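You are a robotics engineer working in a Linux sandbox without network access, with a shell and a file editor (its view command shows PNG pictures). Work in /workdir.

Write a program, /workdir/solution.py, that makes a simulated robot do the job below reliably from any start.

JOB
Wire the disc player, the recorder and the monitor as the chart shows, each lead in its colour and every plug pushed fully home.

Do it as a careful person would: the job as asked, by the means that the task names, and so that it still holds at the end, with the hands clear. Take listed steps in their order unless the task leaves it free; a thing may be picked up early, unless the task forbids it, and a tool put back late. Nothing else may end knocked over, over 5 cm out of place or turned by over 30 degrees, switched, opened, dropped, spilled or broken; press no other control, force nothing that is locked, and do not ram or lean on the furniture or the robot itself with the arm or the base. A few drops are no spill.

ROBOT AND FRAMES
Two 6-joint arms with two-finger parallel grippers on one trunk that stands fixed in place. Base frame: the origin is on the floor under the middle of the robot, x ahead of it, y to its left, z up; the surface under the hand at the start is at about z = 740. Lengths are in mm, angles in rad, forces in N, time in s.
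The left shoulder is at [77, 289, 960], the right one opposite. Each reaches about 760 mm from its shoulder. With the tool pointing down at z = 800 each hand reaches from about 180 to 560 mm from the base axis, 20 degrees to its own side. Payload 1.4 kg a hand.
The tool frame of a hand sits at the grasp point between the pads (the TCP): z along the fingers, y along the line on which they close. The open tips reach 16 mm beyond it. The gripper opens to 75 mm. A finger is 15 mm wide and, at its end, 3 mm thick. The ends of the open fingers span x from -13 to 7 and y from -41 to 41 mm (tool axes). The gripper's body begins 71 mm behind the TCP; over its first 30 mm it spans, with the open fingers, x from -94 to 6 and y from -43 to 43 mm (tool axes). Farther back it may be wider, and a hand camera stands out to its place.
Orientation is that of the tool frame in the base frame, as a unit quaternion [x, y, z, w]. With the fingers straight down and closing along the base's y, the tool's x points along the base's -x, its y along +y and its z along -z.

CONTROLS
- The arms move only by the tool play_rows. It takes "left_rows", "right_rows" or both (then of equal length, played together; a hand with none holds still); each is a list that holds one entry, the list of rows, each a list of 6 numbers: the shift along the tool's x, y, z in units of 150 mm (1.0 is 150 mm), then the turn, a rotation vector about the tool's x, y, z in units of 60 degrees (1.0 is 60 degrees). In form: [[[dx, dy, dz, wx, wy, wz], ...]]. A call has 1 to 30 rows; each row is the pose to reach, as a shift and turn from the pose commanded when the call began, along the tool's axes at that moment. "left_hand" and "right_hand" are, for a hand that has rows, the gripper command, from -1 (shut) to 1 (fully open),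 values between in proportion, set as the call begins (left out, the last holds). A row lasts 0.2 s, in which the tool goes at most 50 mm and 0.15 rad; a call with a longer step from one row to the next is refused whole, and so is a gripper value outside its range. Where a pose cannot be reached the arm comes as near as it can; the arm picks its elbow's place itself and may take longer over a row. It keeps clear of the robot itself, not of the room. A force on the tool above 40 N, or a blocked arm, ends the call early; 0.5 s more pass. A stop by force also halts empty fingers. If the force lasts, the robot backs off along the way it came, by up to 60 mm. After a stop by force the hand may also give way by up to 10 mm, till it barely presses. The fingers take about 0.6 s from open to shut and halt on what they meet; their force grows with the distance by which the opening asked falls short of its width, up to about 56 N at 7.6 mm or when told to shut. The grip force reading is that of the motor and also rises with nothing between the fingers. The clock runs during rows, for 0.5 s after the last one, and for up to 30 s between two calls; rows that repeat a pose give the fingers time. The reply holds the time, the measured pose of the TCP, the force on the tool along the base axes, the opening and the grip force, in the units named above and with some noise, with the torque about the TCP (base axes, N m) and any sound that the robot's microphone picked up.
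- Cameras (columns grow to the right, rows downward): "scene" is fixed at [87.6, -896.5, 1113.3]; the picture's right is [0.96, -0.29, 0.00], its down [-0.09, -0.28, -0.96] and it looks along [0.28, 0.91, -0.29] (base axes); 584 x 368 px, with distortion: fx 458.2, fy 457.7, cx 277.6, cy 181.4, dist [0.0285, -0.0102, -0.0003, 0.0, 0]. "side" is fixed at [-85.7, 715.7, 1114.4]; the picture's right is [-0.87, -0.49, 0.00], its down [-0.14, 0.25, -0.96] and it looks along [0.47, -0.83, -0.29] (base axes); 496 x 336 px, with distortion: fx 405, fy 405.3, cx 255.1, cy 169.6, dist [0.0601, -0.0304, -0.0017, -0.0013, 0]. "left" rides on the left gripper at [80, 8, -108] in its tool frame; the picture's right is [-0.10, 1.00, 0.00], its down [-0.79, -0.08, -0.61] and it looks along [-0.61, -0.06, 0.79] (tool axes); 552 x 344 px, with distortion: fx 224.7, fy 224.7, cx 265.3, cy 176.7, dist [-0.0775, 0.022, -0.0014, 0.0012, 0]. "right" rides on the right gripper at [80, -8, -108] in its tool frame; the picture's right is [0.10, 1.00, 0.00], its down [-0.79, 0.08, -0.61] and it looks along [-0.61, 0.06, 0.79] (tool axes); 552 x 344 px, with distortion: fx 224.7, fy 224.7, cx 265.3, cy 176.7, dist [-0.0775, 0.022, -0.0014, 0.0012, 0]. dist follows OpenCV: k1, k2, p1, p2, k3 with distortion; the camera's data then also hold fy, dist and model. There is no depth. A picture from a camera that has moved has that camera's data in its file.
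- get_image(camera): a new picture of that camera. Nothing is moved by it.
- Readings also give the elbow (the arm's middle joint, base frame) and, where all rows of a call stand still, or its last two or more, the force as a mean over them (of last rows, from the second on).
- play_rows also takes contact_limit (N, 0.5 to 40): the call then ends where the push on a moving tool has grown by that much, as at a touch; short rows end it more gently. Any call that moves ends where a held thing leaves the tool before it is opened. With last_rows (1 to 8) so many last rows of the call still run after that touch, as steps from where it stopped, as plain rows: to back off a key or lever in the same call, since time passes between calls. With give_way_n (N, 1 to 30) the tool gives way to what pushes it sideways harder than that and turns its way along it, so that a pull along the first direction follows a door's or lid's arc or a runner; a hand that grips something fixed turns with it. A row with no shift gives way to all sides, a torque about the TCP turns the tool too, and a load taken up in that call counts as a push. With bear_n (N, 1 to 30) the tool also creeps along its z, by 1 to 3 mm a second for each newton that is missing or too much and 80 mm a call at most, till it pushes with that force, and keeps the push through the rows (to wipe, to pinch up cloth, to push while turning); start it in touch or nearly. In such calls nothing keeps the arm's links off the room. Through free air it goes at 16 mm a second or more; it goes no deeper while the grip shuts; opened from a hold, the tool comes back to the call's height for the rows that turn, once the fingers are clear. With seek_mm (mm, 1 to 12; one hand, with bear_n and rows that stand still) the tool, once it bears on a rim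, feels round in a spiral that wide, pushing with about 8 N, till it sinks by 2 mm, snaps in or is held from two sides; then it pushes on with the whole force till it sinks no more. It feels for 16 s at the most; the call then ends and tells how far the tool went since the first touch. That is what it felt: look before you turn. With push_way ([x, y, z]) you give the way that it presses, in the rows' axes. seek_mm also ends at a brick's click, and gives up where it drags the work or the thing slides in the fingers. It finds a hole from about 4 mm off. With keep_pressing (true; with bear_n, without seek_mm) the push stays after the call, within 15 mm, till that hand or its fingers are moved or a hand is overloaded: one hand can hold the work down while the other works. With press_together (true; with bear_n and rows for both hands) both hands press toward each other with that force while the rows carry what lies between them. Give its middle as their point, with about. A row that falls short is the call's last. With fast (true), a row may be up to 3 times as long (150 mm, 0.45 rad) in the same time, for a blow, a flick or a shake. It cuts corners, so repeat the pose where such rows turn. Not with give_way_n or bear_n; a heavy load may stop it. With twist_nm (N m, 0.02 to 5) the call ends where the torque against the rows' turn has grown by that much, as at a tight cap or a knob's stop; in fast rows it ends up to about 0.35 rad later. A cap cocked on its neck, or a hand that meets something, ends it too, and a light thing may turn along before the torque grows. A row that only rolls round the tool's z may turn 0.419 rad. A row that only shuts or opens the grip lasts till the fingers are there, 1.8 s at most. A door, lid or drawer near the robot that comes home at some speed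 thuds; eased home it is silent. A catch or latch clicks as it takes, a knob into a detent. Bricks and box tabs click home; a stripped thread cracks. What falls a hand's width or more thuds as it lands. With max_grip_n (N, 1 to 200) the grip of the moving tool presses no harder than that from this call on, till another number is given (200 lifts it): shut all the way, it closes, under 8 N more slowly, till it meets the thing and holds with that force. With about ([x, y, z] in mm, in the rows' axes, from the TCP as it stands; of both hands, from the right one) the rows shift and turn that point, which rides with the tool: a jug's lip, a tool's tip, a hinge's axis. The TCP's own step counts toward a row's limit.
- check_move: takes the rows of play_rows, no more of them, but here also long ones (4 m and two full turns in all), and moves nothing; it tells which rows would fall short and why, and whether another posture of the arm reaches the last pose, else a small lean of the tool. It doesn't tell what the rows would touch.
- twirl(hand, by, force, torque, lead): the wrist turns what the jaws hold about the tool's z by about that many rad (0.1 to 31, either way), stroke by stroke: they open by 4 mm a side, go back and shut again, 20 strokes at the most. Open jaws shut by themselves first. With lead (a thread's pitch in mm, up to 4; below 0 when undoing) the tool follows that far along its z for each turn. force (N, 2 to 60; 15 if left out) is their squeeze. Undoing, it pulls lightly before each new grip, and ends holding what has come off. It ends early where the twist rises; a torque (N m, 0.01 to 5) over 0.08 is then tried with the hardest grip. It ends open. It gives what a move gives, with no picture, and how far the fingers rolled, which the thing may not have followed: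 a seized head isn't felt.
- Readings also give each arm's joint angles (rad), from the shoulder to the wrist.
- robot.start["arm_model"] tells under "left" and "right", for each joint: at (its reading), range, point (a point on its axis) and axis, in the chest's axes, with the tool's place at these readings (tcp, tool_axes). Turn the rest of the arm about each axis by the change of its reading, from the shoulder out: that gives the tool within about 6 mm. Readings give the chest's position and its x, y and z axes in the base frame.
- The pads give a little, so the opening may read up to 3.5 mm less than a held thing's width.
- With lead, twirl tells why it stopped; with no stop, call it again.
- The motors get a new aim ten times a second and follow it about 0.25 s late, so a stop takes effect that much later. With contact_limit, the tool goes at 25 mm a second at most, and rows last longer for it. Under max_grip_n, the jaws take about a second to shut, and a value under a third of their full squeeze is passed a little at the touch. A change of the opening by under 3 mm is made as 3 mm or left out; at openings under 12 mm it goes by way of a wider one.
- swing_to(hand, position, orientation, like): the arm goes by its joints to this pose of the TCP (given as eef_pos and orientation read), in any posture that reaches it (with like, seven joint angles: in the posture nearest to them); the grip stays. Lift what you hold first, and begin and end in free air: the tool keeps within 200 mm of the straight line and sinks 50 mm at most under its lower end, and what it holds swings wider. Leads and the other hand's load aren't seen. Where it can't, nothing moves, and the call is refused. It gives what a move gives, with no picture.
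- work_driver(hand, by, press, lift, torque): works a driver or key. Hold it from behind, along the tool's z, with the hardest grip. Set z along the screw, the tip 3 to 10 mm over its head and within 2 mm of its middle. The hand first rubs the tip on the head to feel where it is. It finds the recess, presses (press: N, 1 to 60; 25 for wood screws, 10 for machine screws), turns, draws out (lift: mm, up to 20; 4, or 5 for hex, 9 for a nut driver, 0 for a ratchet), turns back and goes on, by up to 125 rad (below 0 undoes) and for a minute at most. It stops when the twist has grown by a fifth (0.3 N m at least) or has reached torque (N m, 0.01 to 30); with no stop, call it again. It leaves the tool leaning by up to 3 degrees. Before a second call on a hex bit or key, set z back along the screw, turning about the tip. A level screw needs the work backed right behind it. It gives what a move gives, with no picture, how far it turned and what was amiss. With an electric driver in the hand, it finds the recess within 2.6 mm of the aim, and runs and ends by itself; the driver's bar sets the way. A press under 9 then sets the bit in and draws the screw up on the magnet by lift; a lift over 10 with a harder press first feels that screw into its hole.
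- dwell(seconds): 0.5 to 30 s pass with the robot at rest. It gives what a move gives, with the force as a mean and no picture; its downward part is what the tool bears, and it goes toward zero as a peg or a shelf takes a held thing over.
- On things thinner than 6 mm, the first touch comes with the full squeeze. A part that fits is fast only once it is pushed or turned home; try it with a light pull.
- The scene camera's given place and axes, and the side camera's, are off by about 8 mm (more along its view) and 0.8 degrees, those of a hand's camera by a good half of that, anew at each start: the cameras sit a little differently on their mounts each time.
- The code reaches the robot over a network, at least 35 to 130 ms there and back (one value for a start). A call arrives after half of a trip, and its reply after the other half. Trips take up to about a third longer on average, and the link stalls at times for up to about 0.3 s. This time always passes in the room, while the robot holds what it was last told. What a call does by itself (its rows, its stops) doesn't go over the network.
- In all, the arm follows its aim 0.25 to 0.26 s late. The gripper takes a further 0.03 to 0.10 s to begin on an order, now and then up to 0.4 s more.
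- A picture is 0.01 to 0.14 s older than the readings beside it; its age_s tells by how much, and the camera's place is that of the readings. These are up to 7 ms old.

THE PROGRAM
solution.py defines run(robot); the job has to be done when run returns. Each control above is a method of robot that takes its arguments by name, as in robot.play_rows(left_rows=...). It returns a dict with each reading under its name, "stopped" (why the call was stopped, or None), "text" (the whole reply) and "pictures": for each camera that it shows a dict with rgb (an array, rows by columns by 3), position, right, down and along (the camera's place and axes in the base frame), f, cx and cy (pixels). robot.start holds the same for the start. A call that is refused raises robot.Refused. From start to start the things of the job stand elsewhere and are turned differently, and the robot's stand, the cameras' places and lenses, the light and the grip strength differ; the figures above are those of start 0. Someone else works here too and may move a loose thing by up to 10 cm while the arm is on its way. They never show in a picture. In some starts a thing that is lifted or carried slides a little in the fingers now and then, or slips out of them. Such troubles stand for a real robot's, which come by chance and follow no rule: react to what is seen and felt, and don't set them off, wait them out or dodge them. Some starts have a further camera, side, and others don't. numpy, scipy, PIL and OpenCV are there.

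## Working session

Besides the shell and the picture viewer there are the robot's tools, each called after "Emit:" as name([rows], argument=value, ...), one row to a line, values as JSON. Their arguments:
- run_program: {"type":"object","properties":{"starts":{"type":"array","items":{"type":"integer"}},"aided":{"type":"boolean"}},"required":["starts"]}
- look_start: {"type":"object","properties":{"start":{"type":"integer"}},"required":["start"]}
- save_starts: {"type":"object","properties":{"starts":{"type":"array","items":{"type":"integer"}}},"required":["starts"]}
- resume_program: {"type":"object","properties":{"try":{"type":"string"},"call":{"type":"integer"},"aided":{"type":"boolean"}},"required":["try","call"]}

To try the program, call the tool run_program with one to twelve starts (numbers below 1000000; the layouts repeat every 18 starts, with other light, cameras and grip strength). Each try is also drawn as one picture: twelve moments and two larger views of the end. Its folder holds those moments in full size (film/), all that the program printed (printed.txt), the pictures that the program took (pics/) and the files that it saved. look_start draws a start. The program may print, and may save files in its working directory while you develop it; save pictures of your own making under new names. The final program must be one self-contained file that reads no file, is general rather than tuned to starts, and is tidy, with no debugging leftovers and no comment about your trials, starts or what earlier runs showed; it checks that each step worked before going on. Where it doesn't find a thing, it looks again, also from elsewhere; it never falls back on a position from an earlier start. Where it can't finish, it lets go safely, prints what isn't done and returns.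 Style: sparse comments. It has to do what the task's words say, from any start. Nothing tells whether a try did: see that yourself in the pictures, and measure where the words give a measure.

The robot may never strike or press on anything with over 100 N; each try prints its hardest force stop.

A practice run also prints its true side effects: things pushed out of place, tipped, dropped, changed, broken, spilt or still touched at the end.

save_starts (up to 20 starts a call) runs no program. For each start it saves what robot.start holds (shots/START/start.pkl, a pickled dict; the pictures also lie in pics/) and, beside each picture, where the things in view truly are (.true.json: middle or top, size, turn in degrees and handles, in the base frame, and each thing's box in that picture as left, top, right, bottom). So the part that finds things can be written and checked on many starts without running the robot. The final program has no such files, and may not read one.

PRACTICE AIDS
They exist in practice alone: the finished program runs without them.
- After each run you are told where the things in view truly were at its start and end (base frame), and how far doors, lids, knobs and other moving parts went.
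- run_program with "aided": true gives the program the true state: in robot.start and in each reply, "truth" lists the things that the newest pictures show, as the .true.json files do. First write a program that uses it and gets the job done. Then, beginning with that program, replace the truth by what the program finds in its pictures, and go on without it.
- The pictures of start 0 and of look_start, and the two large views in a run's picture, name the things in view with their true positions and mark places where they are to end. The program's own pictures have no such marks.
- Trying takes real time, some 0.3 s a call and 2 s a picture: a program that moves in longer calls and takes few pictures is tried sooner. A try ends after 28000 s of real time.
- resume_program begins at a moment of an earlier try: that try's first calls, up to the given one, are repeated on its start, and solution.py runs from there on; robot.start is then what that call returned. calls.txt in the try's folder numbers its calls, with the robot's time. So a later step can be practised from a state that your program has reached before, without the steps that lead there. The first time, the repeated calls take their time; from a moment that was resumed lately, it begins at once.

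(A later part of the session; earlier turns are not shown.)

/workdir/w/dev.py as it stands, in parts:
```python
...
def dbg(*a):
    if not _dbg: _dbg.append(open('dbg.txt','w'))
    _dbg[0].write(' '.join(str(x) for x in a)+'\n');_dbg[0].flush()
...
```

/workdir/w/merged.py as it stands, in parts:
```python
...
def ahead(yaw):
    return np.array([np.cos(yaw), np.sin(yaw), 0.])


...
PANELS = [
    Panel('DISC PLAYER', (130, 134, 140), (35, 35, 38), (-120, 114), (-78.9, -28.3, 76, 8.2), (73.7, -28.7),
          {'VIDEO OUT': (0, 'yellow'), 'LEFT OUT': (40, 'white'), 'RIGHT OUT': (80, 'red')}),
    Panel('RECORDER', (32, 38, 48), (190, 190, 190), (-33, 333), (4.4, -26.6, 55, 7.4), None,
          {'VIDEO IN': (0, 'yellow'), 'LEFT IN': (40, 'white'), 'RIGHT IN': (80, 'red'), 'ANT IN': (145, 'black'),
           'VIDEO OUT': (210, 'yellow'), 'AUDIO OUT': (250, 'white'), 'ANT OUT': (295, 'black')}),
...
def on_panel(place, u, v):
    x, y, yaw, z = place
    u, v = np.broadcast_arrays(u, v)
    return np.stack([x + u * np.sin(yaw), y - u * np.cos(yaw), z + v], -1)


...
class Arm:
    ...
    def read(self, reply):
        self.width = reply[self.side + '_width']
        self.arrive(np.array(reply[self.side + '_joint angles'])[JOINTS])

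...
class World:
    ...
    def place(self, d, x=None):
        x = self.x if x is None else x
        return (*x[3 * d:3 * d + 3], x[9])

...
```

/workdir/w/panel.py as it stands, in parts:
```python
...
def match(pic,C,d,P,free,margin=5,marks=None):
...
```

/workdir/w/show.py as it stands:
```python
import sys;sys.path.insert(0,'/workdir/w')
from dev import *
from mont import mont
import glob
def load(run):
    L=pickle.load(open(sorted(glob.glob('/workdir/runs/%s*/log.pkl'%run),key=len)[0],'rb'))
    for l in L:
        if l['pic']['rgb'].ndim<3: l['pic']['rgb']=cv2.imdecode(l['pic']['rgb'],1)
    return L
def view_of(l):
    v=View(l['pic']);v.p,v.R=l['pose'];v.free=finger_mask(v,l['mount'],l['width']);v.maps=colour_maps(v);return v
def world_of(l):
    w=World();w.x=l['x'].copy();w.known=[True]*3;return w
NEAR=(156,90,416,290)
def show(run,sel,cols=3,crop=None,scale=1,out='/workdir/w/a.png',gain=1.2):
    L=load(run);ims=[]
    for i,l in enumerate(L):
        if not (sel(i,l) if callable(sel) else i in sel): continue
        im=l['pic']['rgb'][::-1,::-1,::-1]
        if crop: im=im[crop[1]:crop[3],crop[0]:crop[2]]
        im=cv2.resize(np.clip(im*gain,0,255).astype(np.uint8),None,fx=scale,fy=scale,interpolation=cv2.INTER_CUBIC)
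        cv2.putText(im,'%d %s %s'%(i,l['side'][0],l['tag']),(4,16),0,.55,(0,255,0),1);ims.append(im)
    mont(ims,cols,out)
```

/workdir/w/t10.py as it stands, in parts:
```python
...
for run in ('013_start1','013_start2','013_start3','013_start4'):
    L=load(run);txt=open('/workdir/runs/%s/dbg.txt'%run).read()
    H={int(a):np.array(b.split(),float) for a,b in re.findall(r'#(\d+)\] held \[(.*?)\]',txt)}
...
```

Emit:
run_program(starts=[108,109,110,111,112,113,114,115,116], aided=false)

```text
start 108: the program ran to its end; ended at 974 s after 571 calls; force stops 0; side effects: none; picture: runs/054_start108/film.png
truly, at the start (base frame, mm): yellow lead middle [302.0, 311.0, 743.0]; yellow plug middle [411.0, 338.0, 746.0], turned -97.0 degrees; yellow plug middle [401.0, 259.0, 746.0], turned -97.0 degrees; white lead middle [298.0, -35.0, 744.0]; white plug middle [397.0, -16.0, 746.0], turned -108.0 degrees; white plug middle [394.0, -103.0, 746.0], turned -107.0 degrees; red lead middle [313.0, 193.0, 743.0]; red plug middle [421.0, 224.0, 746.0], turned -95.0 degrees; red plug middle [414.0, 144.0, 746.0], turned -95.0 degrees; black lead middle [336.0, -97.0, 743.0]; black plug middle [440.0, -71.0, 746.0], turned -98.0 degrees; black plug middle [429.0, -151.0, 746.0], turned -98.0 degrees; yellow lead middle [332.0, -415.0, 743.0]; yellow plug middle [437.0, -374.0, 746.0], turned -90.0 degrees; yellow plug middle [437.0, -454.0, 746.0], turned -90.0 degrees; white lead middle [283.0, -183.0, 743.0]
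truly, at the end (base frame, mm): yellow lead middle [379.0, 197.0, 765.0]; yellow plug middle [463.0, 290.0, 785.0], turned -84.0 degrees; yellow plug middle [486.0, 120.0, 785.0], turned -91.0 degrees; white lead middle [383.0, 158.0, 768.0]; white plug middle [467.0, 251.0, 785.0], turned -84.0 degrees; white plug middle [485.0, 80.0, 785.0], turned -90.0 degrees; red lead middle [383.0, 120.0, 763.0]; red plug middle [471.0, 211.0, 785.0], turned -84.0 degrees; red plug middle [486.0, 40.0, 785.0], turned -90.0 degrees; black lead middle [395.0, -231.0, 762.0]; black plug middle [483.0, -175.0, 784.0], turned -90.0 degrees; black plug middle [496.0, -281.0, 784.0], turned -92.0 degrees; yellow lead middle [405.0, -207.0, 771.0]; yellow plug middle [483.0, -91.0, 785.0], turned -89.0 degrees; yellow plug middle [497.0, -323.0, 785.0], turned -93.0 degrees; white lead middle [460.0, -251.0, 797.0]
Trying again: a cable lay beside a white plug
Trying again: a cable caught
Trying again: a cable lay beside a yellow plug

start 109: the program ran to its end; ended at 795 s after 447 calls; force stops 0; side effects: none; picture: runs/054_start109/film.png
truly, at the start (base frame, mm): yellow lead middle [235.0, 224.0, 743.0]; yellow plug middle [332.0, 280.0, 746.0], turned -81.0 degrees; yellow plug middle [345.0, 201.0, 746.0], turned -81.0 degrees; white lead middle [279.0, 24.0, 743.0]; white plug middle [388.0, 11.0, 746.0], turned -118.0 degrees; white plug middle [350.0, -59.0, 746.0], turned -118.0 degrees; red lead middle [319.0, 135.0, 743.0]; red plug middle [427.0, 165.0, 746.0], turned -95.0 degrees; red plug middle [420.0, 85.0, 746.0], turned -95.0 degrees; black lead middle [294.0, -96.0, 743.0]; black plug middle [399.0, -112.0, 746.0], turned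 -120.0 degrees; black plug middle [359.0, -181.0, 746.0], turned -120.0 degrees; yellow lead middle [270.0, -461.0, 743.0]; yellow plug middle [360.0, -394.0, 746.0], turned -74.0 degrees; yellow plug middle [382.0, -471.0, 746.0], turned -74.0 degrees; white lead middle [289.0, -268.0, 743.0]
truly, at the end (base frame, mm): yellow lead middle [370.0, 166.0, 767.0]; yellow plug middle [477.0, 248.0, 785.0], turned -92.0 degrees; yellow plug middle [452.0, 72.0, 785.0], turned -91.0 degrees; white lead middle [373.0, 122.0, 766.0]; white plug middle [475.0, 207.0, 785.0], turned -91.0 degrees; white plug middle [452.0, 32.0, 785.0], turned -90.0 degrees; red lead middle [375.0, 98.0, 762.0]; red plug middle [474.0, 168.0, 785.0], turned -92.0 degrees; red plug middle [452.0, -8.0, 785.0], turned -91.0 degrees; black lead middle [373.0, -286.0, 762.0]; black plug middle [449.0, -223.0, 785.0], turned -90.0 degrees; black plug middle [484.0, -325.0, 784.0], turned -90.0 degrees; yellow lead middle [383.0, -256.0, 771.0]; yellow plug middle [452.0, -139.0, 785.0], turned -89.0 degrees; yellow plug middle [486.0, -367.0, 785.0], turned -91.0 degrees; white lead middle [391.0, -297.0, 764.0]

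start 110: the program ran to its end; ended at 797 s after 430 calls; force stops 0; side effects: none; picture: runs/054_start110/film.png
truly, at the start (base frame, mm): yellow lead middle [369.0, 351.0, 743.0]; yellow plug middle [453.0, 426.0, 746.0], turned -69.0 degrees; yellow plug middle [482.0, 352.0, 746.0], turned -69.0 degrees; white lead middle [389.0, 83.0, 743.0]; white plug middle [495.0, 107.0, 746.0], turned -99.0 degrees; white plug middle [483.0, 28.0, 746.0], turned -99.0 degrees; red lead middle [365.0, 194.0, 743.0]; red plug middle [471.0, 228.0, 746.0], turned -93.0 degrees; red plug middle [467.0, 148.0, 746.0], turned -93.0 degrees; black lead middle [316.0, 94.0, 744.0]; black plug middle [423.0, 90.0, 747.0], turned -112.0 degrees; black plug middle [391.0, 17.0, 746.0], turned -114.0 degrees; yellow lead middle [379.0, -245.0, 743.0]; yellow plug middle [467.0, -175.0, 746.0], turned -73.0 degrees; yellow plug middle [491.0, -251.0, 746.0], turned -73.0 degrees; white lead middle [243.0, -94.0, 742.0]
truly, at the end (base frame, mm): yellow lead middle [451.0, 257.0, 767.0]; yellow plug middle [536.0, 340.0, 785.0], turned -90.0 degrees; yellow plug middle [561.0, 186.0, 785.0], turned -94.0 degrees; white lead middle [455.0, 229.0, 764.0]; white plug middle [536.0, 300.0, 785.0], turned -90.0 degrees; white plug middle [558.0, 145.0, 785.0], turned -94.0 degrees; red lead middle [451.0, 178.0, 760.0]; red plug middle [536.0, 260.0, 785.0], turned -90.0 degrees; red plug middle [555.0, 106.0, 785.0], turned -94.0 degrees; black lead middle [442.0, -159.0, 763.0]; black plug middle [538.0, -109.0, 785.0], turned -94.0 degrees; black plug middle [533.0, -225.0, 785.0], turned -90.0 degrees; yellow lead middle [463.0, -143.0, 764.0];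 yellow plug middle [546.0, -24.0, 785.0], turned -93.0 degrees; yellow plug middle [536.0, -267.0, 785.0], turned -91.0 degrees; white lead middle [465.0, -183.0, 769.0]

start 111: the program ran to its end; ended at 790 s after 465 calls; force stops 0; side effects: none; picture: runs/054_start111/film.png
truly, at the start (base frame, mm): yellow lead middle [323.0, 314.0, 743.0]; yellow plug middle [433.0, 338.0, 746.0], turned -99.0 degrees; yellow plug middle [421.0, 259.0, 746.0], turned -99.0 degrees; white lead middle [309.0, 34.0, 743.0]; white plug middle [414.0, 64.0, 746.0], turned -96.0 degrees; white plug middle [407.0, -15.0, 746.0], turned -95.0 degrees; red lead middle [265.0, 132.0, 744.0]; red plug middle [376.0, 112.0, 746.0], turned -121.0 degrees; red plug middle [333.0, 45.0, 747.0], turned -121.0 degrees; black lead middle [281.0, -59.0, 743.0]; black plug middle [388.0, -65.0, 746.0], turned -115.0 degrees; black plug middle [354.0, -137.0, 746.0], turned -115.0 degrees; yellow lead middle [267.0, -389.0, 743.0]; yellow plug middle [369.0, -340.0, 746.0], turned -85.0 degrees; yellow plug middle [375.0, -420.0, 746.0], turned -85.0 degrees; white lead middle [343.0, -197.0, 743.0]
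truly, at the end (base frame, mm): yellow lead middle [394.0, 207.0, 763.0]; yellow plug middle [494.0, 290.0, 785.0], turned -91.0 degrees; yellow plug middle [485.0, 120.0, 785.0], turned -90.0 degrees; white lead middle [398.0, 164.0, 766.0]; white plug middle [493.0, 250.0, 785.0], turned -91.0 degrees; white plug middle [485.0, 80.0, 785.0], turned -90.0 degrees; red lead middle [396.0, 123.0, 760.0]; red plug middle [492.0, 210.0, 785.0], turned -91.0 degrees; red plug middle [486.0, 40.0, 785.0], turned -90.0 degrees; black lead middle [388.0, -225.0, 763.0]; black plug middle [484.0, -175.0, 785.0], turned -90.0 degrees; black plug middle [483.0, -275.0, 785.0], turned -90.0 degrees; yellow lead middle [399.0, -202.0, 771.0]; yellow plug middle [486.0, -90.0, 785.0], turned -89.0 degrees; yellow plug middle [486.0, -317.0, 785.0], turned -91.0 degrees; white lead middle [406.0, -242.0, 766.0]

start 112: the program ran to its end; ended at 891 s after 506 calls; force stops 0; side effects: none; picture: runs/054_start112/film.png
truly, at the start (base frame, mm): yellow lead middle [244.0, 364.0, 743.0]; yellow plug middle [337.0, 427.0, 746.0], turned -77.0 degrees; yellow plug middle [355.0, 349.0, 746.0], turned -77.0 degrees; white lead middle [241.0, 61.0, 743.0]; white plug middle [347.0, 88.0, 747.0], turned -97.0 degrees; white plug middle [337.0, 8.0, 746.0], turned -97.0 degrees; red lead middle [285.0, 204.0, 743.0]; red plug middle [361.0, 287.0, 746.0], turned -63.0 degrees; red plug middle [397.0, 216.0, 746.0], turned -63.0 degrees; black lead middle [349.0, 118.0, 743.0]; black plug middle [456.0, 123.0, 746.0], turned -109.0 degrees; black plug middle [430.0, 47.0, 746.0], turned -109.0 degrees; yellow lead middle [266.0, -244.0, 743.0];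 yellow plug middle [377.0, -226.0, 746.0], turned -102.0 degrees; yellow plug middle [361.0, -304.0, 746.0], turned -102.0 degrees; white lead middle [234.0, -81.0, 743.0]
truly, at the end (base frame, mm): yellow lead middle [392.0, 299.0, 764.0]; yellow plug middle [490.0, 384.0, 785.0], turned -80.0 degrees; yellow plug middle [489.0, 226.0, 785.0], turned -91.0 degrees; white lead middle [460.0, 292.0, 820.0]; white plug middle [497.0, 345.0, 785.0], turned 101.0 degrees; white plug middle [488.0, 186.0, 785.0], turned -91.0 degrees; red lead middle [400.0, 229.0, 761.0]; red plug middle [505.0, 305.0, 785.0], turned -80.0 degrees; red plug middle [488.0, 146.0, 785.0], turned -91.0 degrees; black lead middle [391.0, -123.0, 766.0]; black plug middle [482.0, -68.0, 785.0], turned -91.0 degrees; black plug middle [492.0, -176.0, 785.0], turned -93.0 degrees; yellow lead middle [405.0, -98.0, 765.0]; yellow plug middle [485.0, 16.0, 785.0], turned -90.0 degrees; yellow plug middle [492.0, -217.0, 785.0], turned -94.0 degrees; white lead middle [408.0, -139.0, 768.0]
Trying again: a white plug had moved
Trying again: a black plug had moved
Trying again: the fingers did not get down beside a black lead

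start 113: the program ran to its end; ended at 994 s after 550 calls; force stops 0; side effects: none; picture: runs/054_start113/film.png
truly, at the start (base frame, mm): yellow lead middle [384.0, 371.0, 743.0]; yellow plug middle [497.0, 373.0, 746.0], turned -110.0 degrees; yellow plug middle [470.0, 298.0, 746.0], turned -110.0 degrees; white lead middle [399.0, 49.0, 743.0]; white plug middle [506.0, 72.0, 746.0], turned -99.0 degrees; white plug middle [493.0, -7.0, 746.0], turned -99.0 degrees; red lead middle [275.0, 56.0, 743.0]; red plug middle [361.0, 127.0, 746.0], turned -71.0 degrees; red plug middle [387.0, 52.0, 747.0], turned -71.0 degrees; black lead middle [363.0, -202.0, 744.0]; black plug middle [455.0, -149.0, 746.0], turned -84.0 degrees; black plug middle [468.0, -229.0, 746.0], turned -80.0 degrees; yellow lead middle [358.0, -391.0, 743.0]; yellow plug middle [468.0, -368.0, 746.0], turned -99.0 degrees; yellow plug middle [456.0, -447.0, 746.0], turned -99.0 degrees; white lead middle [347.0, -217.0, 743.0]
truly, at the end (base frame, mm): yellow lead middle [440.0, 205.0, 765.0]; yellow plug middle [536.0, 290.0, 785.0], turned -90.0 degrees; yellow plug middle [536.0, 120.0, 785.0], turned -90.0 degrees; white lead middle [445.0, 163.0, 764.0]; white plug middle [536.0, 250.0, 785.0], turned -90.0 degrees; white plug middle [536.0, 80.0, 785.0], turned -90.0 degrees; red lead middle [440.0, 123.0, 763.0]; red plug middle [535.0, 210.0, 785.0], turned -90.0 degrees; red plug middle [536.0, 40.0, 785.0], turned -90.0 degrees; black lead middle [440.0, -198.0, 766.0]; black plug middle [534.0, -175.0, 785.0], turned -90.0 degrees; black plug middle [523.0, -276.0, 785.0], turned -94.0 degrees; yellow lead middle [443.0, -202.0, 771.0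]; yellow plug middle [536.0, -90.0, 785.0], turned -90.0 degrees; yellow plug middle [524.0, -318.0, 785.0], turned -93.0 degrees; white lead middle [450.0, -235.0, 767.0]
Trying again: a cable lay beside a yellow plug
Trying again: a yellow lead was missed
Trying again: a cable caught
Trying again: a cable caught
Put off: a yellow plug lies out of reach
Trying again: a cable caught
Trying again: a cable caught

start 114: the program ran to its end; ended at 916 s after 507 calls; force stops 0; side effects: none; picture: runs/054_start114/film.png
truly, at the start (base frame, mm): yellow lead middle [303.0, 244.0, 744.0]; yellow plug middle [401.0, 298.0, 746.0], turned -81.0 degrees; yellow plug middle [413.0, 219.0, 746.0], turned -82.0 degrees; white lead middle [412.0, 114.0, 743.0]; white plug middle [520.0, 121.0, 746.0], turned -108.0 degrees; white plug middle [496.0, 45.0, 746.0], turned -109.0 degrees; red lead middle [298.0, 208.0, 743.0]; red plug middle [403.0, 255.0, 746.0], turned -82.0 degrees; red plug middle [402.0, 178.0, 746.0], turned -87.0 degrees; black lead middle [292.0, 19.0, 744.0]; black plug middle [388.0, 47.0, 746.0], turned -98.0 degrees; black plug middle [394.0, -14.0, 747.0], turned -87.0 degrees; yellow lead middle [298.0, -246.0, 743.0]; yellow plug middle [409.0, -264.0, 746.0], turned -121.0 degrees; yellow plug middle [368.0, -333.0, 746.0], turned -121.0 degrees; white lead middle [351.0, -65.0, 743.0]
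truly, at the end (base frame, mm): yellow lead middle [477.0, 271.0, 793.0]; yellow plug middle [537.0, 339.0, 785.0], turned -90.0 degrees; yellow plug middle [558.0, 174.0, 785.0], turned -90.0 degrees; white lead middle [459.0, 202.0, 764.0]; white plug middle [536.0, 299.0, 785.0], turned -90.0 degrees; white plug middle [558.0, 134.0, 785.0], turned -90.0 degrees; red lead middle [455.0, 185.0, 762.0]; red plug middle [537.0, 259.0, 785.0], turned -90.0 degrees; red plug middle [559.0, 95.0, 785.0], turned -90.0 degrees; black lead middle [451.0, -166.0, 763.0]; black plug middle [557.0, -121.0, 785.0], turned -90.0 degrees; black plug middle [533.0, -225.0, 785.0], turned -91.0 degrees; yellow lead middle [463.0, -145.0, 771.0]; yellow plug middle [559.0, -36.0, 785.0], turned -89.0 degrees; yellow plug middle [535.0, -267.0, 786.0], turned -91.0 degrees; white lead middle [470.0, -187.0, 766.0]
Trying again: a cable lay beside a red plug
Trying again: the fingers did not get down beside a white lead
Trying again: the fingers did not get down beside a white lead
Trying again: a cable caught

start 115: the program ran to its end; ended at 864 s after 482 calls; force stops 0; side effects: none; picture: runs/054_start115/film.png
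truly, at the start (base frame, mm): yellow lead middle [327.0, 330.0, 744.0]; yellow plug middle [373.0, 422.0, 746.0], turned -52.0 degrees; yellow plug middle [444.0, 368.0, 746.0], turned -58.0 degrees; white lead middle [260.0, 124.0, 744.0]; white plug middle [371.0, 123.0, 746.0], turned -111.0 degrees; white plug middle [337.0, 49.0, 747.0], turned -111.0 degrees; red lead middle [326.0, 287.0, 744.0]; red plug middle [437.0, 274.0, 747.0], turned -118.0 degrees; red plug middle [401.0, 202.0, 746.0], turned -118.0 degrees; black lead middle [327.0, 77.0, 743.0]; black plug middle [432.0, 60.0, 746.0], turned -121.0 degrees; black plug middle [392.0, -8.0, 746.0], turned -121.0 degrees; yellow lead middle [265.0, -322.0, 743.0]; yellow plug middle [356.0, -255.0, 746.0], turned -74.0 degrees; yellow plug middle [377.0, -332.0, 746.0], turned -74.0 degrees; white lead middle [268.0, -198.0, 743.0]
truly, at the end (base frame, mm): yellow lead middle [422.0, 244.0, 765.0]; yellow plug middle [481.0, 342.0, 785.0], turned -86.0 degrees; yellow plug middle [544.0, 194.0, 785.0], turned -97.0 degrees; white lead middle [418.0, 227.0, 768.0]; white plug middle [484.0, 302.0, 785.0], turned -86.0 degrees; white plug middle [537.0, 155.0, 785.0], turned -98.0 degrees; red lead middle [431.0, 187.0, 766.0]; red plug middle [486.0, 262.0, 785.0], turned 94.0 degrees; red plug middle [533.0, 115.0, 785.0], turned 82.0 degrees; black lead middle [403.0, -146.0, 763.0]; black plug middle [503.0, -98.0, 785.0], turned -97.0 degrees; black plug middle [489.0, -224.0, 785.0], turned -105.0 degrees; yellow lead middle [419.0, -124.0, 772.0]; yellow plug middle [517.0, -14.0, 785.0], turned -97.0 degrees; yellow plug middle [480.0, -265.0, 785.0], turned -106.0 degrees; white lead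 middle [418.0, -165.0, 769.0]
Trying again: a red plug had moved
Trying again: a cable lay beside a yellow plug

start 116: the program ran to its end; ended at 1094 s after 609 calls; force stops 0; side effects: none; picture: runs/054_start116/film.png
truly, at the start (base frame, mm): yellow lead middle [389.0, 353.0, 743.0]; yellow plug middle [495.0, 392.0, 746.0], turned -91.0 degrees; yellow plug middle [494.0, 312.0, 746.0], turned -91.0 degrees; white lead middle [354.0, 77.0, 743.0]; white plug middle [446.0, 136.0, 746.0], turned -78.0 degrees; white plug middle [462.0, 58.0, 746.0], turned -78.0 degrees; red lead middle [381.0, 219.0, 743.0]; red plug middle [486.0, 256.0, 746.0], turned -91.0 degrees; red plug middle [485.0, 176.0, 746.0], turned -91.0 degrees; black lead middle [317.0, -68.0, 743.0]; black plug middle [404.0, -6.0, 746.0], turned -76.0 degrees; black plug middle [423.0, -84.0, 746.0], turned -76.0 degrees; yellow lead middle [327.0, -214.0, 744.0]; yellow plug middle [446.0, -195.0, 746.0], turned -98.0 degrees; yellow plug middle [413.0, -265.0, 746.0], turned -92.0 degrees; white lead middle [348.0, -196.0, 743.0]
truly, at the end (base frame, mm): yellow lead middle [476.0, 238.0, 769.0]; yellow plug middle [536.0, 170.0, 785.0], turned -91.0 degrees; yellow plug middle [538.0, 349.0, 785.0], turned -92.0 degrees; white lead middle [467.0, 205.0, 762.0]; white plug middle [537.0, 309.0, 785.0], turned -92.0 degrees; white plug middle [536.0, 130.0, 785.0], turned -90.0 degrees; red lead middle [455.0, 184.0, 756.0]; red plug middle [536.0, 269.0, 785.0], turned -92.0 degrees; red plug middle [536.0, 90.0, 785.0], turned -90.0 degrees; black lead middle [460.0, -176.0, 767.0]; black plug middle [534.0, -125.0, 785.0], turned -90.0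 degrees; black plug middle [574.0, -220.0, 785.0], turned -109.0 degrees; yellow lead middle [462.0, -147.0, 763.0]; yellow plug middle [535.0, -40.0, 785.0], turned -90.0 degrees; yellow plug middle [562.0, -260.0, 785.0], turned -110.0 degrees; white lead middle [458.0, -184.0, 765.0]
Trying again: the fingers did not get down beside a yellow lead
Trying again: a yellow plug sat askew in the fingers
Trying again: a cable lay beside a yellow plug
Trying again: a cable caught
Trying again: a cable caught
Trying again: a cable caught
Trying again: a cable caught
Trying again: a cable lay beside a white plug
Trying again: a cable caught
```

```bash
cd /workdir; ls runs/054_start116/film runs/054_start116/pics | head -40; ls runs/054_start116/pics | tail -12; cat w/depth.py; cat w/mont.py; ls shots | head -40; ls shots/8 shots/8/pics 2>/dev/null
```

```text
runs/054_start116/film:
00_0s.png
01_44s.png
02_82s.png
03_121s.png
04_172s.png
05_246s.png
06_392s.png
07_542s.png
08_711s.png
09_835s.png
10_978s.png
11_1094s.png

runs/054_start116/pics:
000_left.json
000_left.png
000_right.json
000_right.png
000_scene.json
000_scene.png
000_side.json
000_side.png
002_left.json
002_left.png
005_left.json
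005_left.png
008_left.json
008_left.png
011_right.json
011_right.png
014_right.json
014_right.png
016_right.json
016_right.png
019_right.json
019_right.png
022_right.json
022_right.png
025_right.json
644_left.json
644_left.png
655_right.json
655_right.png
657_right.json
657_right.png
660_left.json
660_left.png
663_left.json
663_left.png
665_left.json
665_left.png
from show import *
def check(run):
    L=pickle.load(open(run+'/log.pkl','rb'));w=world_of(L[-1]);T=[]
    for l in L[::-1][:5]:
        for t in l['truth'] or []:
            if t['name'].endswith('plug') and abs(t['centre'][2]-785)<4 and all(np.linalg.norm(np.subtract(t['centre'],o['centre']))>8 for o in T): T.append(t)
    T.sort(key=lambda t:-t['centre'][1])
    S=sorted([(d,PANELS[d].sockets[lab][0],c) for c,*ss in CHART for d,lab in ss if 'AUDIO' not in lab])
    if len(T)!=10 or [t['name'].split()[0] for t in T]!=[s[2] for s in S]: return 'plugs in: %d'%len(T)
    out=[]
    for d in range(3):
        P=np.array([t['centre'][:2] for t,s in zip(T,S) if s[0]==d]);u=np.array([s[1] for s in S if s[0]==d]);blk=np.array([s[2]=='black' for s in S if s[0]==d])
        yaw=np.radians(np.median([t['yaw']+90 for t,s in zip(T,S) if s[0]==d]))
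        if d==1: yaw=np.arctan(np.median([(P[j,0]-P[i,0])/(P[i,1]-P[j,1]) for i in range(3) for j in (3,)]))
        r=P@ahead(yaw)[:2]+blk*0;out.append(np.round(r-np.median(r)).astype(int).tolist())
    return out
if __name__=='__main__':
  for a in sys.argv[1:]:
    for run in sorted(glob.glob('/workdir/runs/%s*'%a)):
        try: print(run.split('/')[-1],check(run))
        except Exception as e: print(run,repr(e))
import cv2, numpy as np, sys
def mont(files, cols, out, size=None, scale=1):
    ims=[]
    for f in files:
        im=cv2.imread(f) if isinstance(f,str) else f
        if im is None: im=np.zeros((100,100,3),np.uint8)
        if scale!=1: im=cv2.resize(im,None,fx=scale,fy=scale,interpolation=cv2.INTER_CUBIC)
        ims.append(im)
    H=max(i.shape[0] for i in ims); W=max(i.shape[1] for i in ims)
    rows=(len(ims)+cols-1)//cols
    M=np.zeros((rows*H,cols*W,3),np.uint8)
    for k,i in enumerate(ims):
        M[k//cols*H:k//cols*H+i.shape[0],k%cols*W:k%cols*W+i.shape[1]]=i
    cv2.imwrite(out,M)
if __name__=='__main__':
    mont(sys.argv[4:],int(sys.argv[2]),sys.argv[1],scale=float(sys.argv[3]))
0
1
10
11
12
13
14
15
16
17
2
3
4
5
6
7
8
9
shots/8:
pics
start.pkl

shots/8/pics:
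000_left.json
000_left.png
000_left.true.json
000_right.json
000_right.png
000_right.true.json
000_scene.json
000_scene.png
000_scene.true.json
000_side.json
000_side.png
000_side.true.json
```

View /workdir/runs/054_start116/film.png

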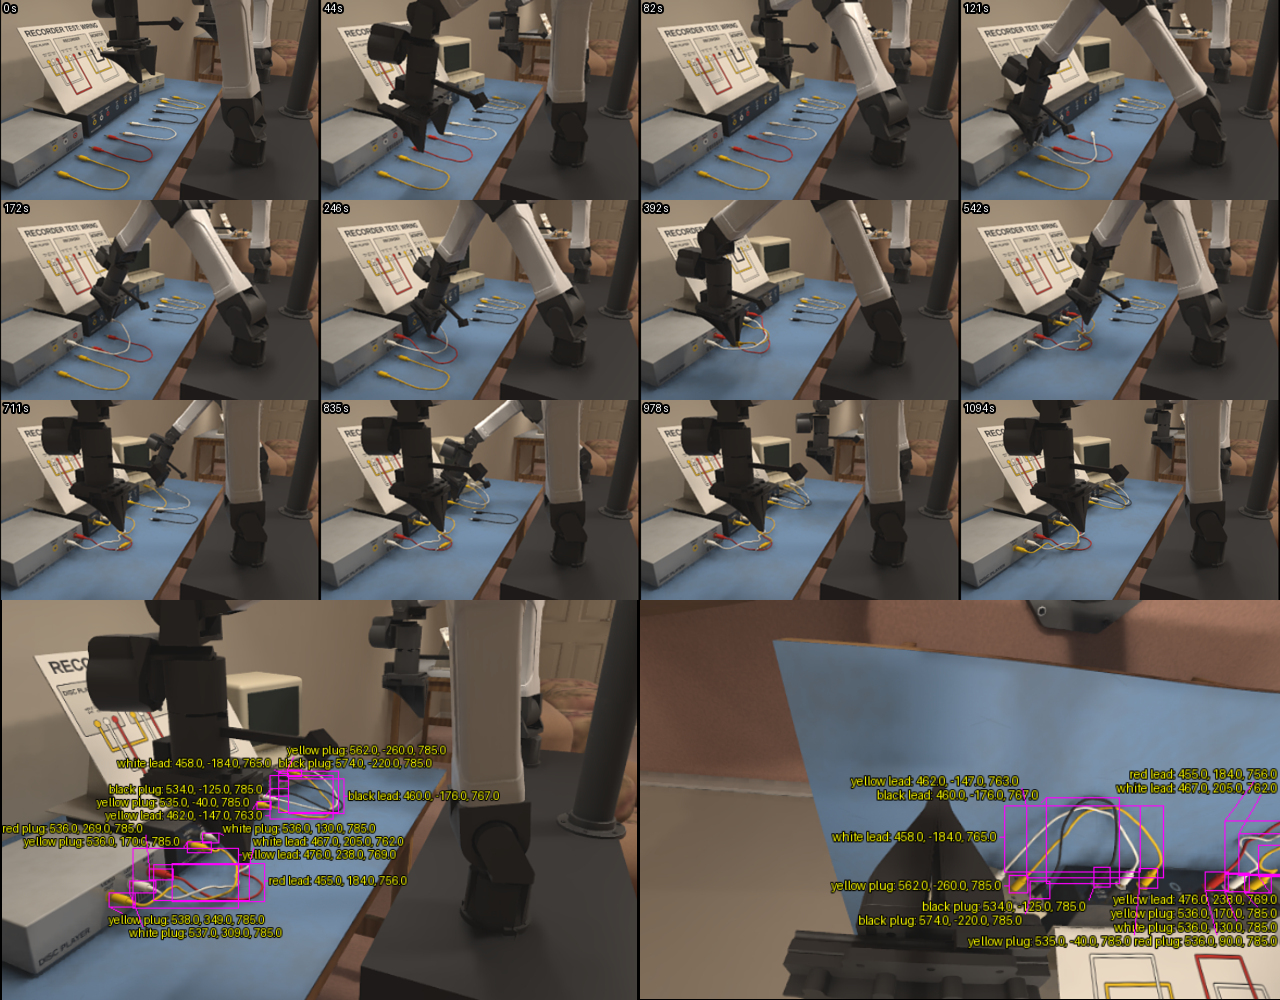

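```bash
cd /workdir/w; cat > slid.py <<'EOF'
from show import *
for a in sys.argv[1:]:
  for d in sorted(glob.glob('/workdir/runs/%s*'%a)):
    try: L=pickle.load(open(d+'/log.pkl','rb'))
    except: continue
    A=world_of(L[min(14,len(L)-1)]);B=world_of(L[-1]);out=[]
    for k in range(3):
        c=[on_panel(w.place(k),np.mean(PANELS[k].span),0.)+ahead(w.place(k)[2])*90 for w in (A,B)]
        out.append('%5.0f mm %5.1f° (from %5.1f)'%(np.linalg.norm((c[1]-c[0])[:2]),np.degrees(B.place(k)[2]-A.place(k)[2]),np.degrees(A.place(k)[2])))
    print(d.split('/')[-1],' | '.join(out))
EOF
python3 slid.py 049 050 051 052; grep -n "slid " /workdir/runs/05[0-2]*/dbg.txt | cut -c14-140 | head -40
```

```text
049_start20     2 mm   0.2° (from   1.3) |     2 mm   0.1° (from   1.2) |     3 mm   0.0° (from   1.3)
049_start24     4 mm   0.5° (from  -1.0) |     2 mm  -0.1° (from  -0.9) |     1 mm  -0.3° (from  -1.0)
049_start31     3 mm  -0.0° (from   0.8) |    22 mm   5.4° (from  -2.8) |     2 mm  -0.1° (from  -3.9)
049_start32     1 mm  -0.2° (from   3.1) |     1 mm   0.0° (from   0.2) |     1 mm  -0.1° (from  -0.6)
050_start35     1 mm   0.1° (from   0.7) |     1 mm   0.0° (from   2.1) |     1 mm  -0.1° (from   0.7)
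050_start43     5 mm   0.9° (from   4.3) |     1 mm  -0.0° (from   0.3) |     0 mm  -0.1° (from -14.7)
050_start49    30 mm   7.6° (from   0.9) |     4 mm   0.6° (from  -2.8) |     1 mm  -0.1° (from  -3.9)
050_start50     2 mm   0.0° (from   3.1) |     3 mm   0.2° (from   0.2) |     3 mm  -0.0° (from  -0.7)
051_start18     2 mm   0.3° (from   5.7) |    24 mm   4.5° (from   0.2) |     4 mm   0.1° (from  -1.9)
051_start19     1 mm   0.0° (from  -1.5) |     1 mm   0.1° (from   0.3) |     2 mm  -0.0° (from   0.4)
051_start21     2 mm   0.1° (from  -3.7) |     2 mm   0.0° (from  -2.6) |     1 mm  -0.2° (from  -2.5)
051_start22     2 mm   0.2° (from   7.7) |     3 mm   0.2° (from  -0.7) |     3 mm   0.0° (from  -2.8)
051_start23     1 mm   0.2° (from  -2.0) |     3 mm   0.2° (from  -2.1) |     3 mm  -0.0° (from  -4.1)
051_start67     2 mm  -0.1° (from   0.9) |     1 mm  -0.0° (from  -2.7) |     1 mm  -0.1° (from  -3.9)
052_start26     2 mm   0.1° (from  -0.9) |     3 mm   0.4° (from   0.8) |     3 mm  -0.0° (from -18.6)
052_start27     1 mm   0.3° (from  -0.3) |     9 mm  -1.8° (from  -0.4) |     3 mm  -0.1° (from  -0.0)
052_start28     2 mm   0.3° (from  -4.0) |    13 mm  -0.7° (from  -3.9) |     1 mm   0.1° (from  -4.9)
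052_start29     2 mm   0.2° (from   4.8) |    13 mm   2.0° (from   1.7) |     4 mm   0.1° (from   1.8)
052_start30     1 mm   0.2° (from   3.0) |     2 mm   0.2° (from  -1.1) |     3 mm   0.1° (from  -2.4)
052_start33     2 mm   0.1° (from   1.2) |     3 mm   0.2° (from  -0.2) |     3 mm  -0.2° (from  -3.4)
052_start34     4 mm  -0.3° (from  -3.1) |     3 mm  -0.3° (from  -2.6) |     2 mm  -0.3° (from  -3.0)
052_start38     2 mm   0.1° (from   1.3) |     4 mm  -0.3° (from   1.3) |     3 mm   0.1° (from   1.3)
/050_start49/dbg.txt:70:[132 #34] slid 0.1 [ 21.1 -11.5  -0. ]
```

```bash
cd /workdir/w; cat > t40.py <<'EOF'
from show import *
import re
for run in ('051_start18','049_start31','052_start28','052_start29'):
    L=pickle.load(open('/workdir/runs/%s/log.pkl'%run,'rb'));t=open('/workdir/runs/%s/dbg.txt'%run).read();print(run)
    last=None
    for l in L[14:]:
        if l['tag']!='scan': continue
        w=world_of(l);c=np.array([on_panel(w.place(1),u,0.)[0] for u in (0,300)])
        if last is not None and abs(c-last[0]).max()>3:
            seg=[x for x in t.split('\n') if re.match(r'\[(\d+)',x) and last[1]<int(re.match(r'\[(\d+)',x)[1])<=l['n']]
            print('  ',l['n'],c-last[0],[re.sub(r'.*(ENTER|FAILED)','',x) for x in seg if 'ENTER' in x or 'FAILED' in x],[re.findall(r'push (\S+ \S+)',x)[0][:8] for x in seg if 'push' in x and 'None' not in x][-4:])
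        last=c,l['n']
EOF
python3 t40.py
```

```text
051_start18
   468 [10.3 32.7] [' a cable lay beside a yellow plug'] []
049_start31
   455 [ 7.2 12.3] [" black (1, 'ANT OUT') (0, 0) 7.9 False", " black (1, 'ANT OUT') (0, 2.2) 0.5 False", " black (1, 'ANT OUT') (1.7, 0) -1.1 False", " black (1, 'ANT OUT') (-1.7, 0) 0.8 True", ' the recorder was lost from sight'] ['-1 0.0', '-3 0.0', '-5 0.0', '-7 0.0']
   464 [2.6 4.5] [' a black lead was missed'] []
   476 [-5.9 14.8] [' a black plug had moved'] []
052_start28
   252 [8.6 9.3] [" red (1, 'RIGHT IN') (0, 0) 1.2 True"] ['3 0.0', '7 0.0', '9 0', '11 0']
   300 [5.3 0.3] [" yellow (0, 'VIDEO OUT') (0, 0) -3.1 False", " yellow (0, 'VIDEO OUT') (0, 2.2) 0.0 True"] ['7 0.0', '9 0', '11 1.102', '13 3.102']
   381 [-3.  -3.3] [" yellow (1, 'VIDEO IN') (0, 0) -2.0 False", " yellow (1, 'VIDEO IN') (0, 2.2) 1.3 True"] ['3 0.0', '7 0.0', '9 0', '11 0']
052_start29
   561 [7.  7.1] [] []
   566 [0.7 6.9] [] []
```

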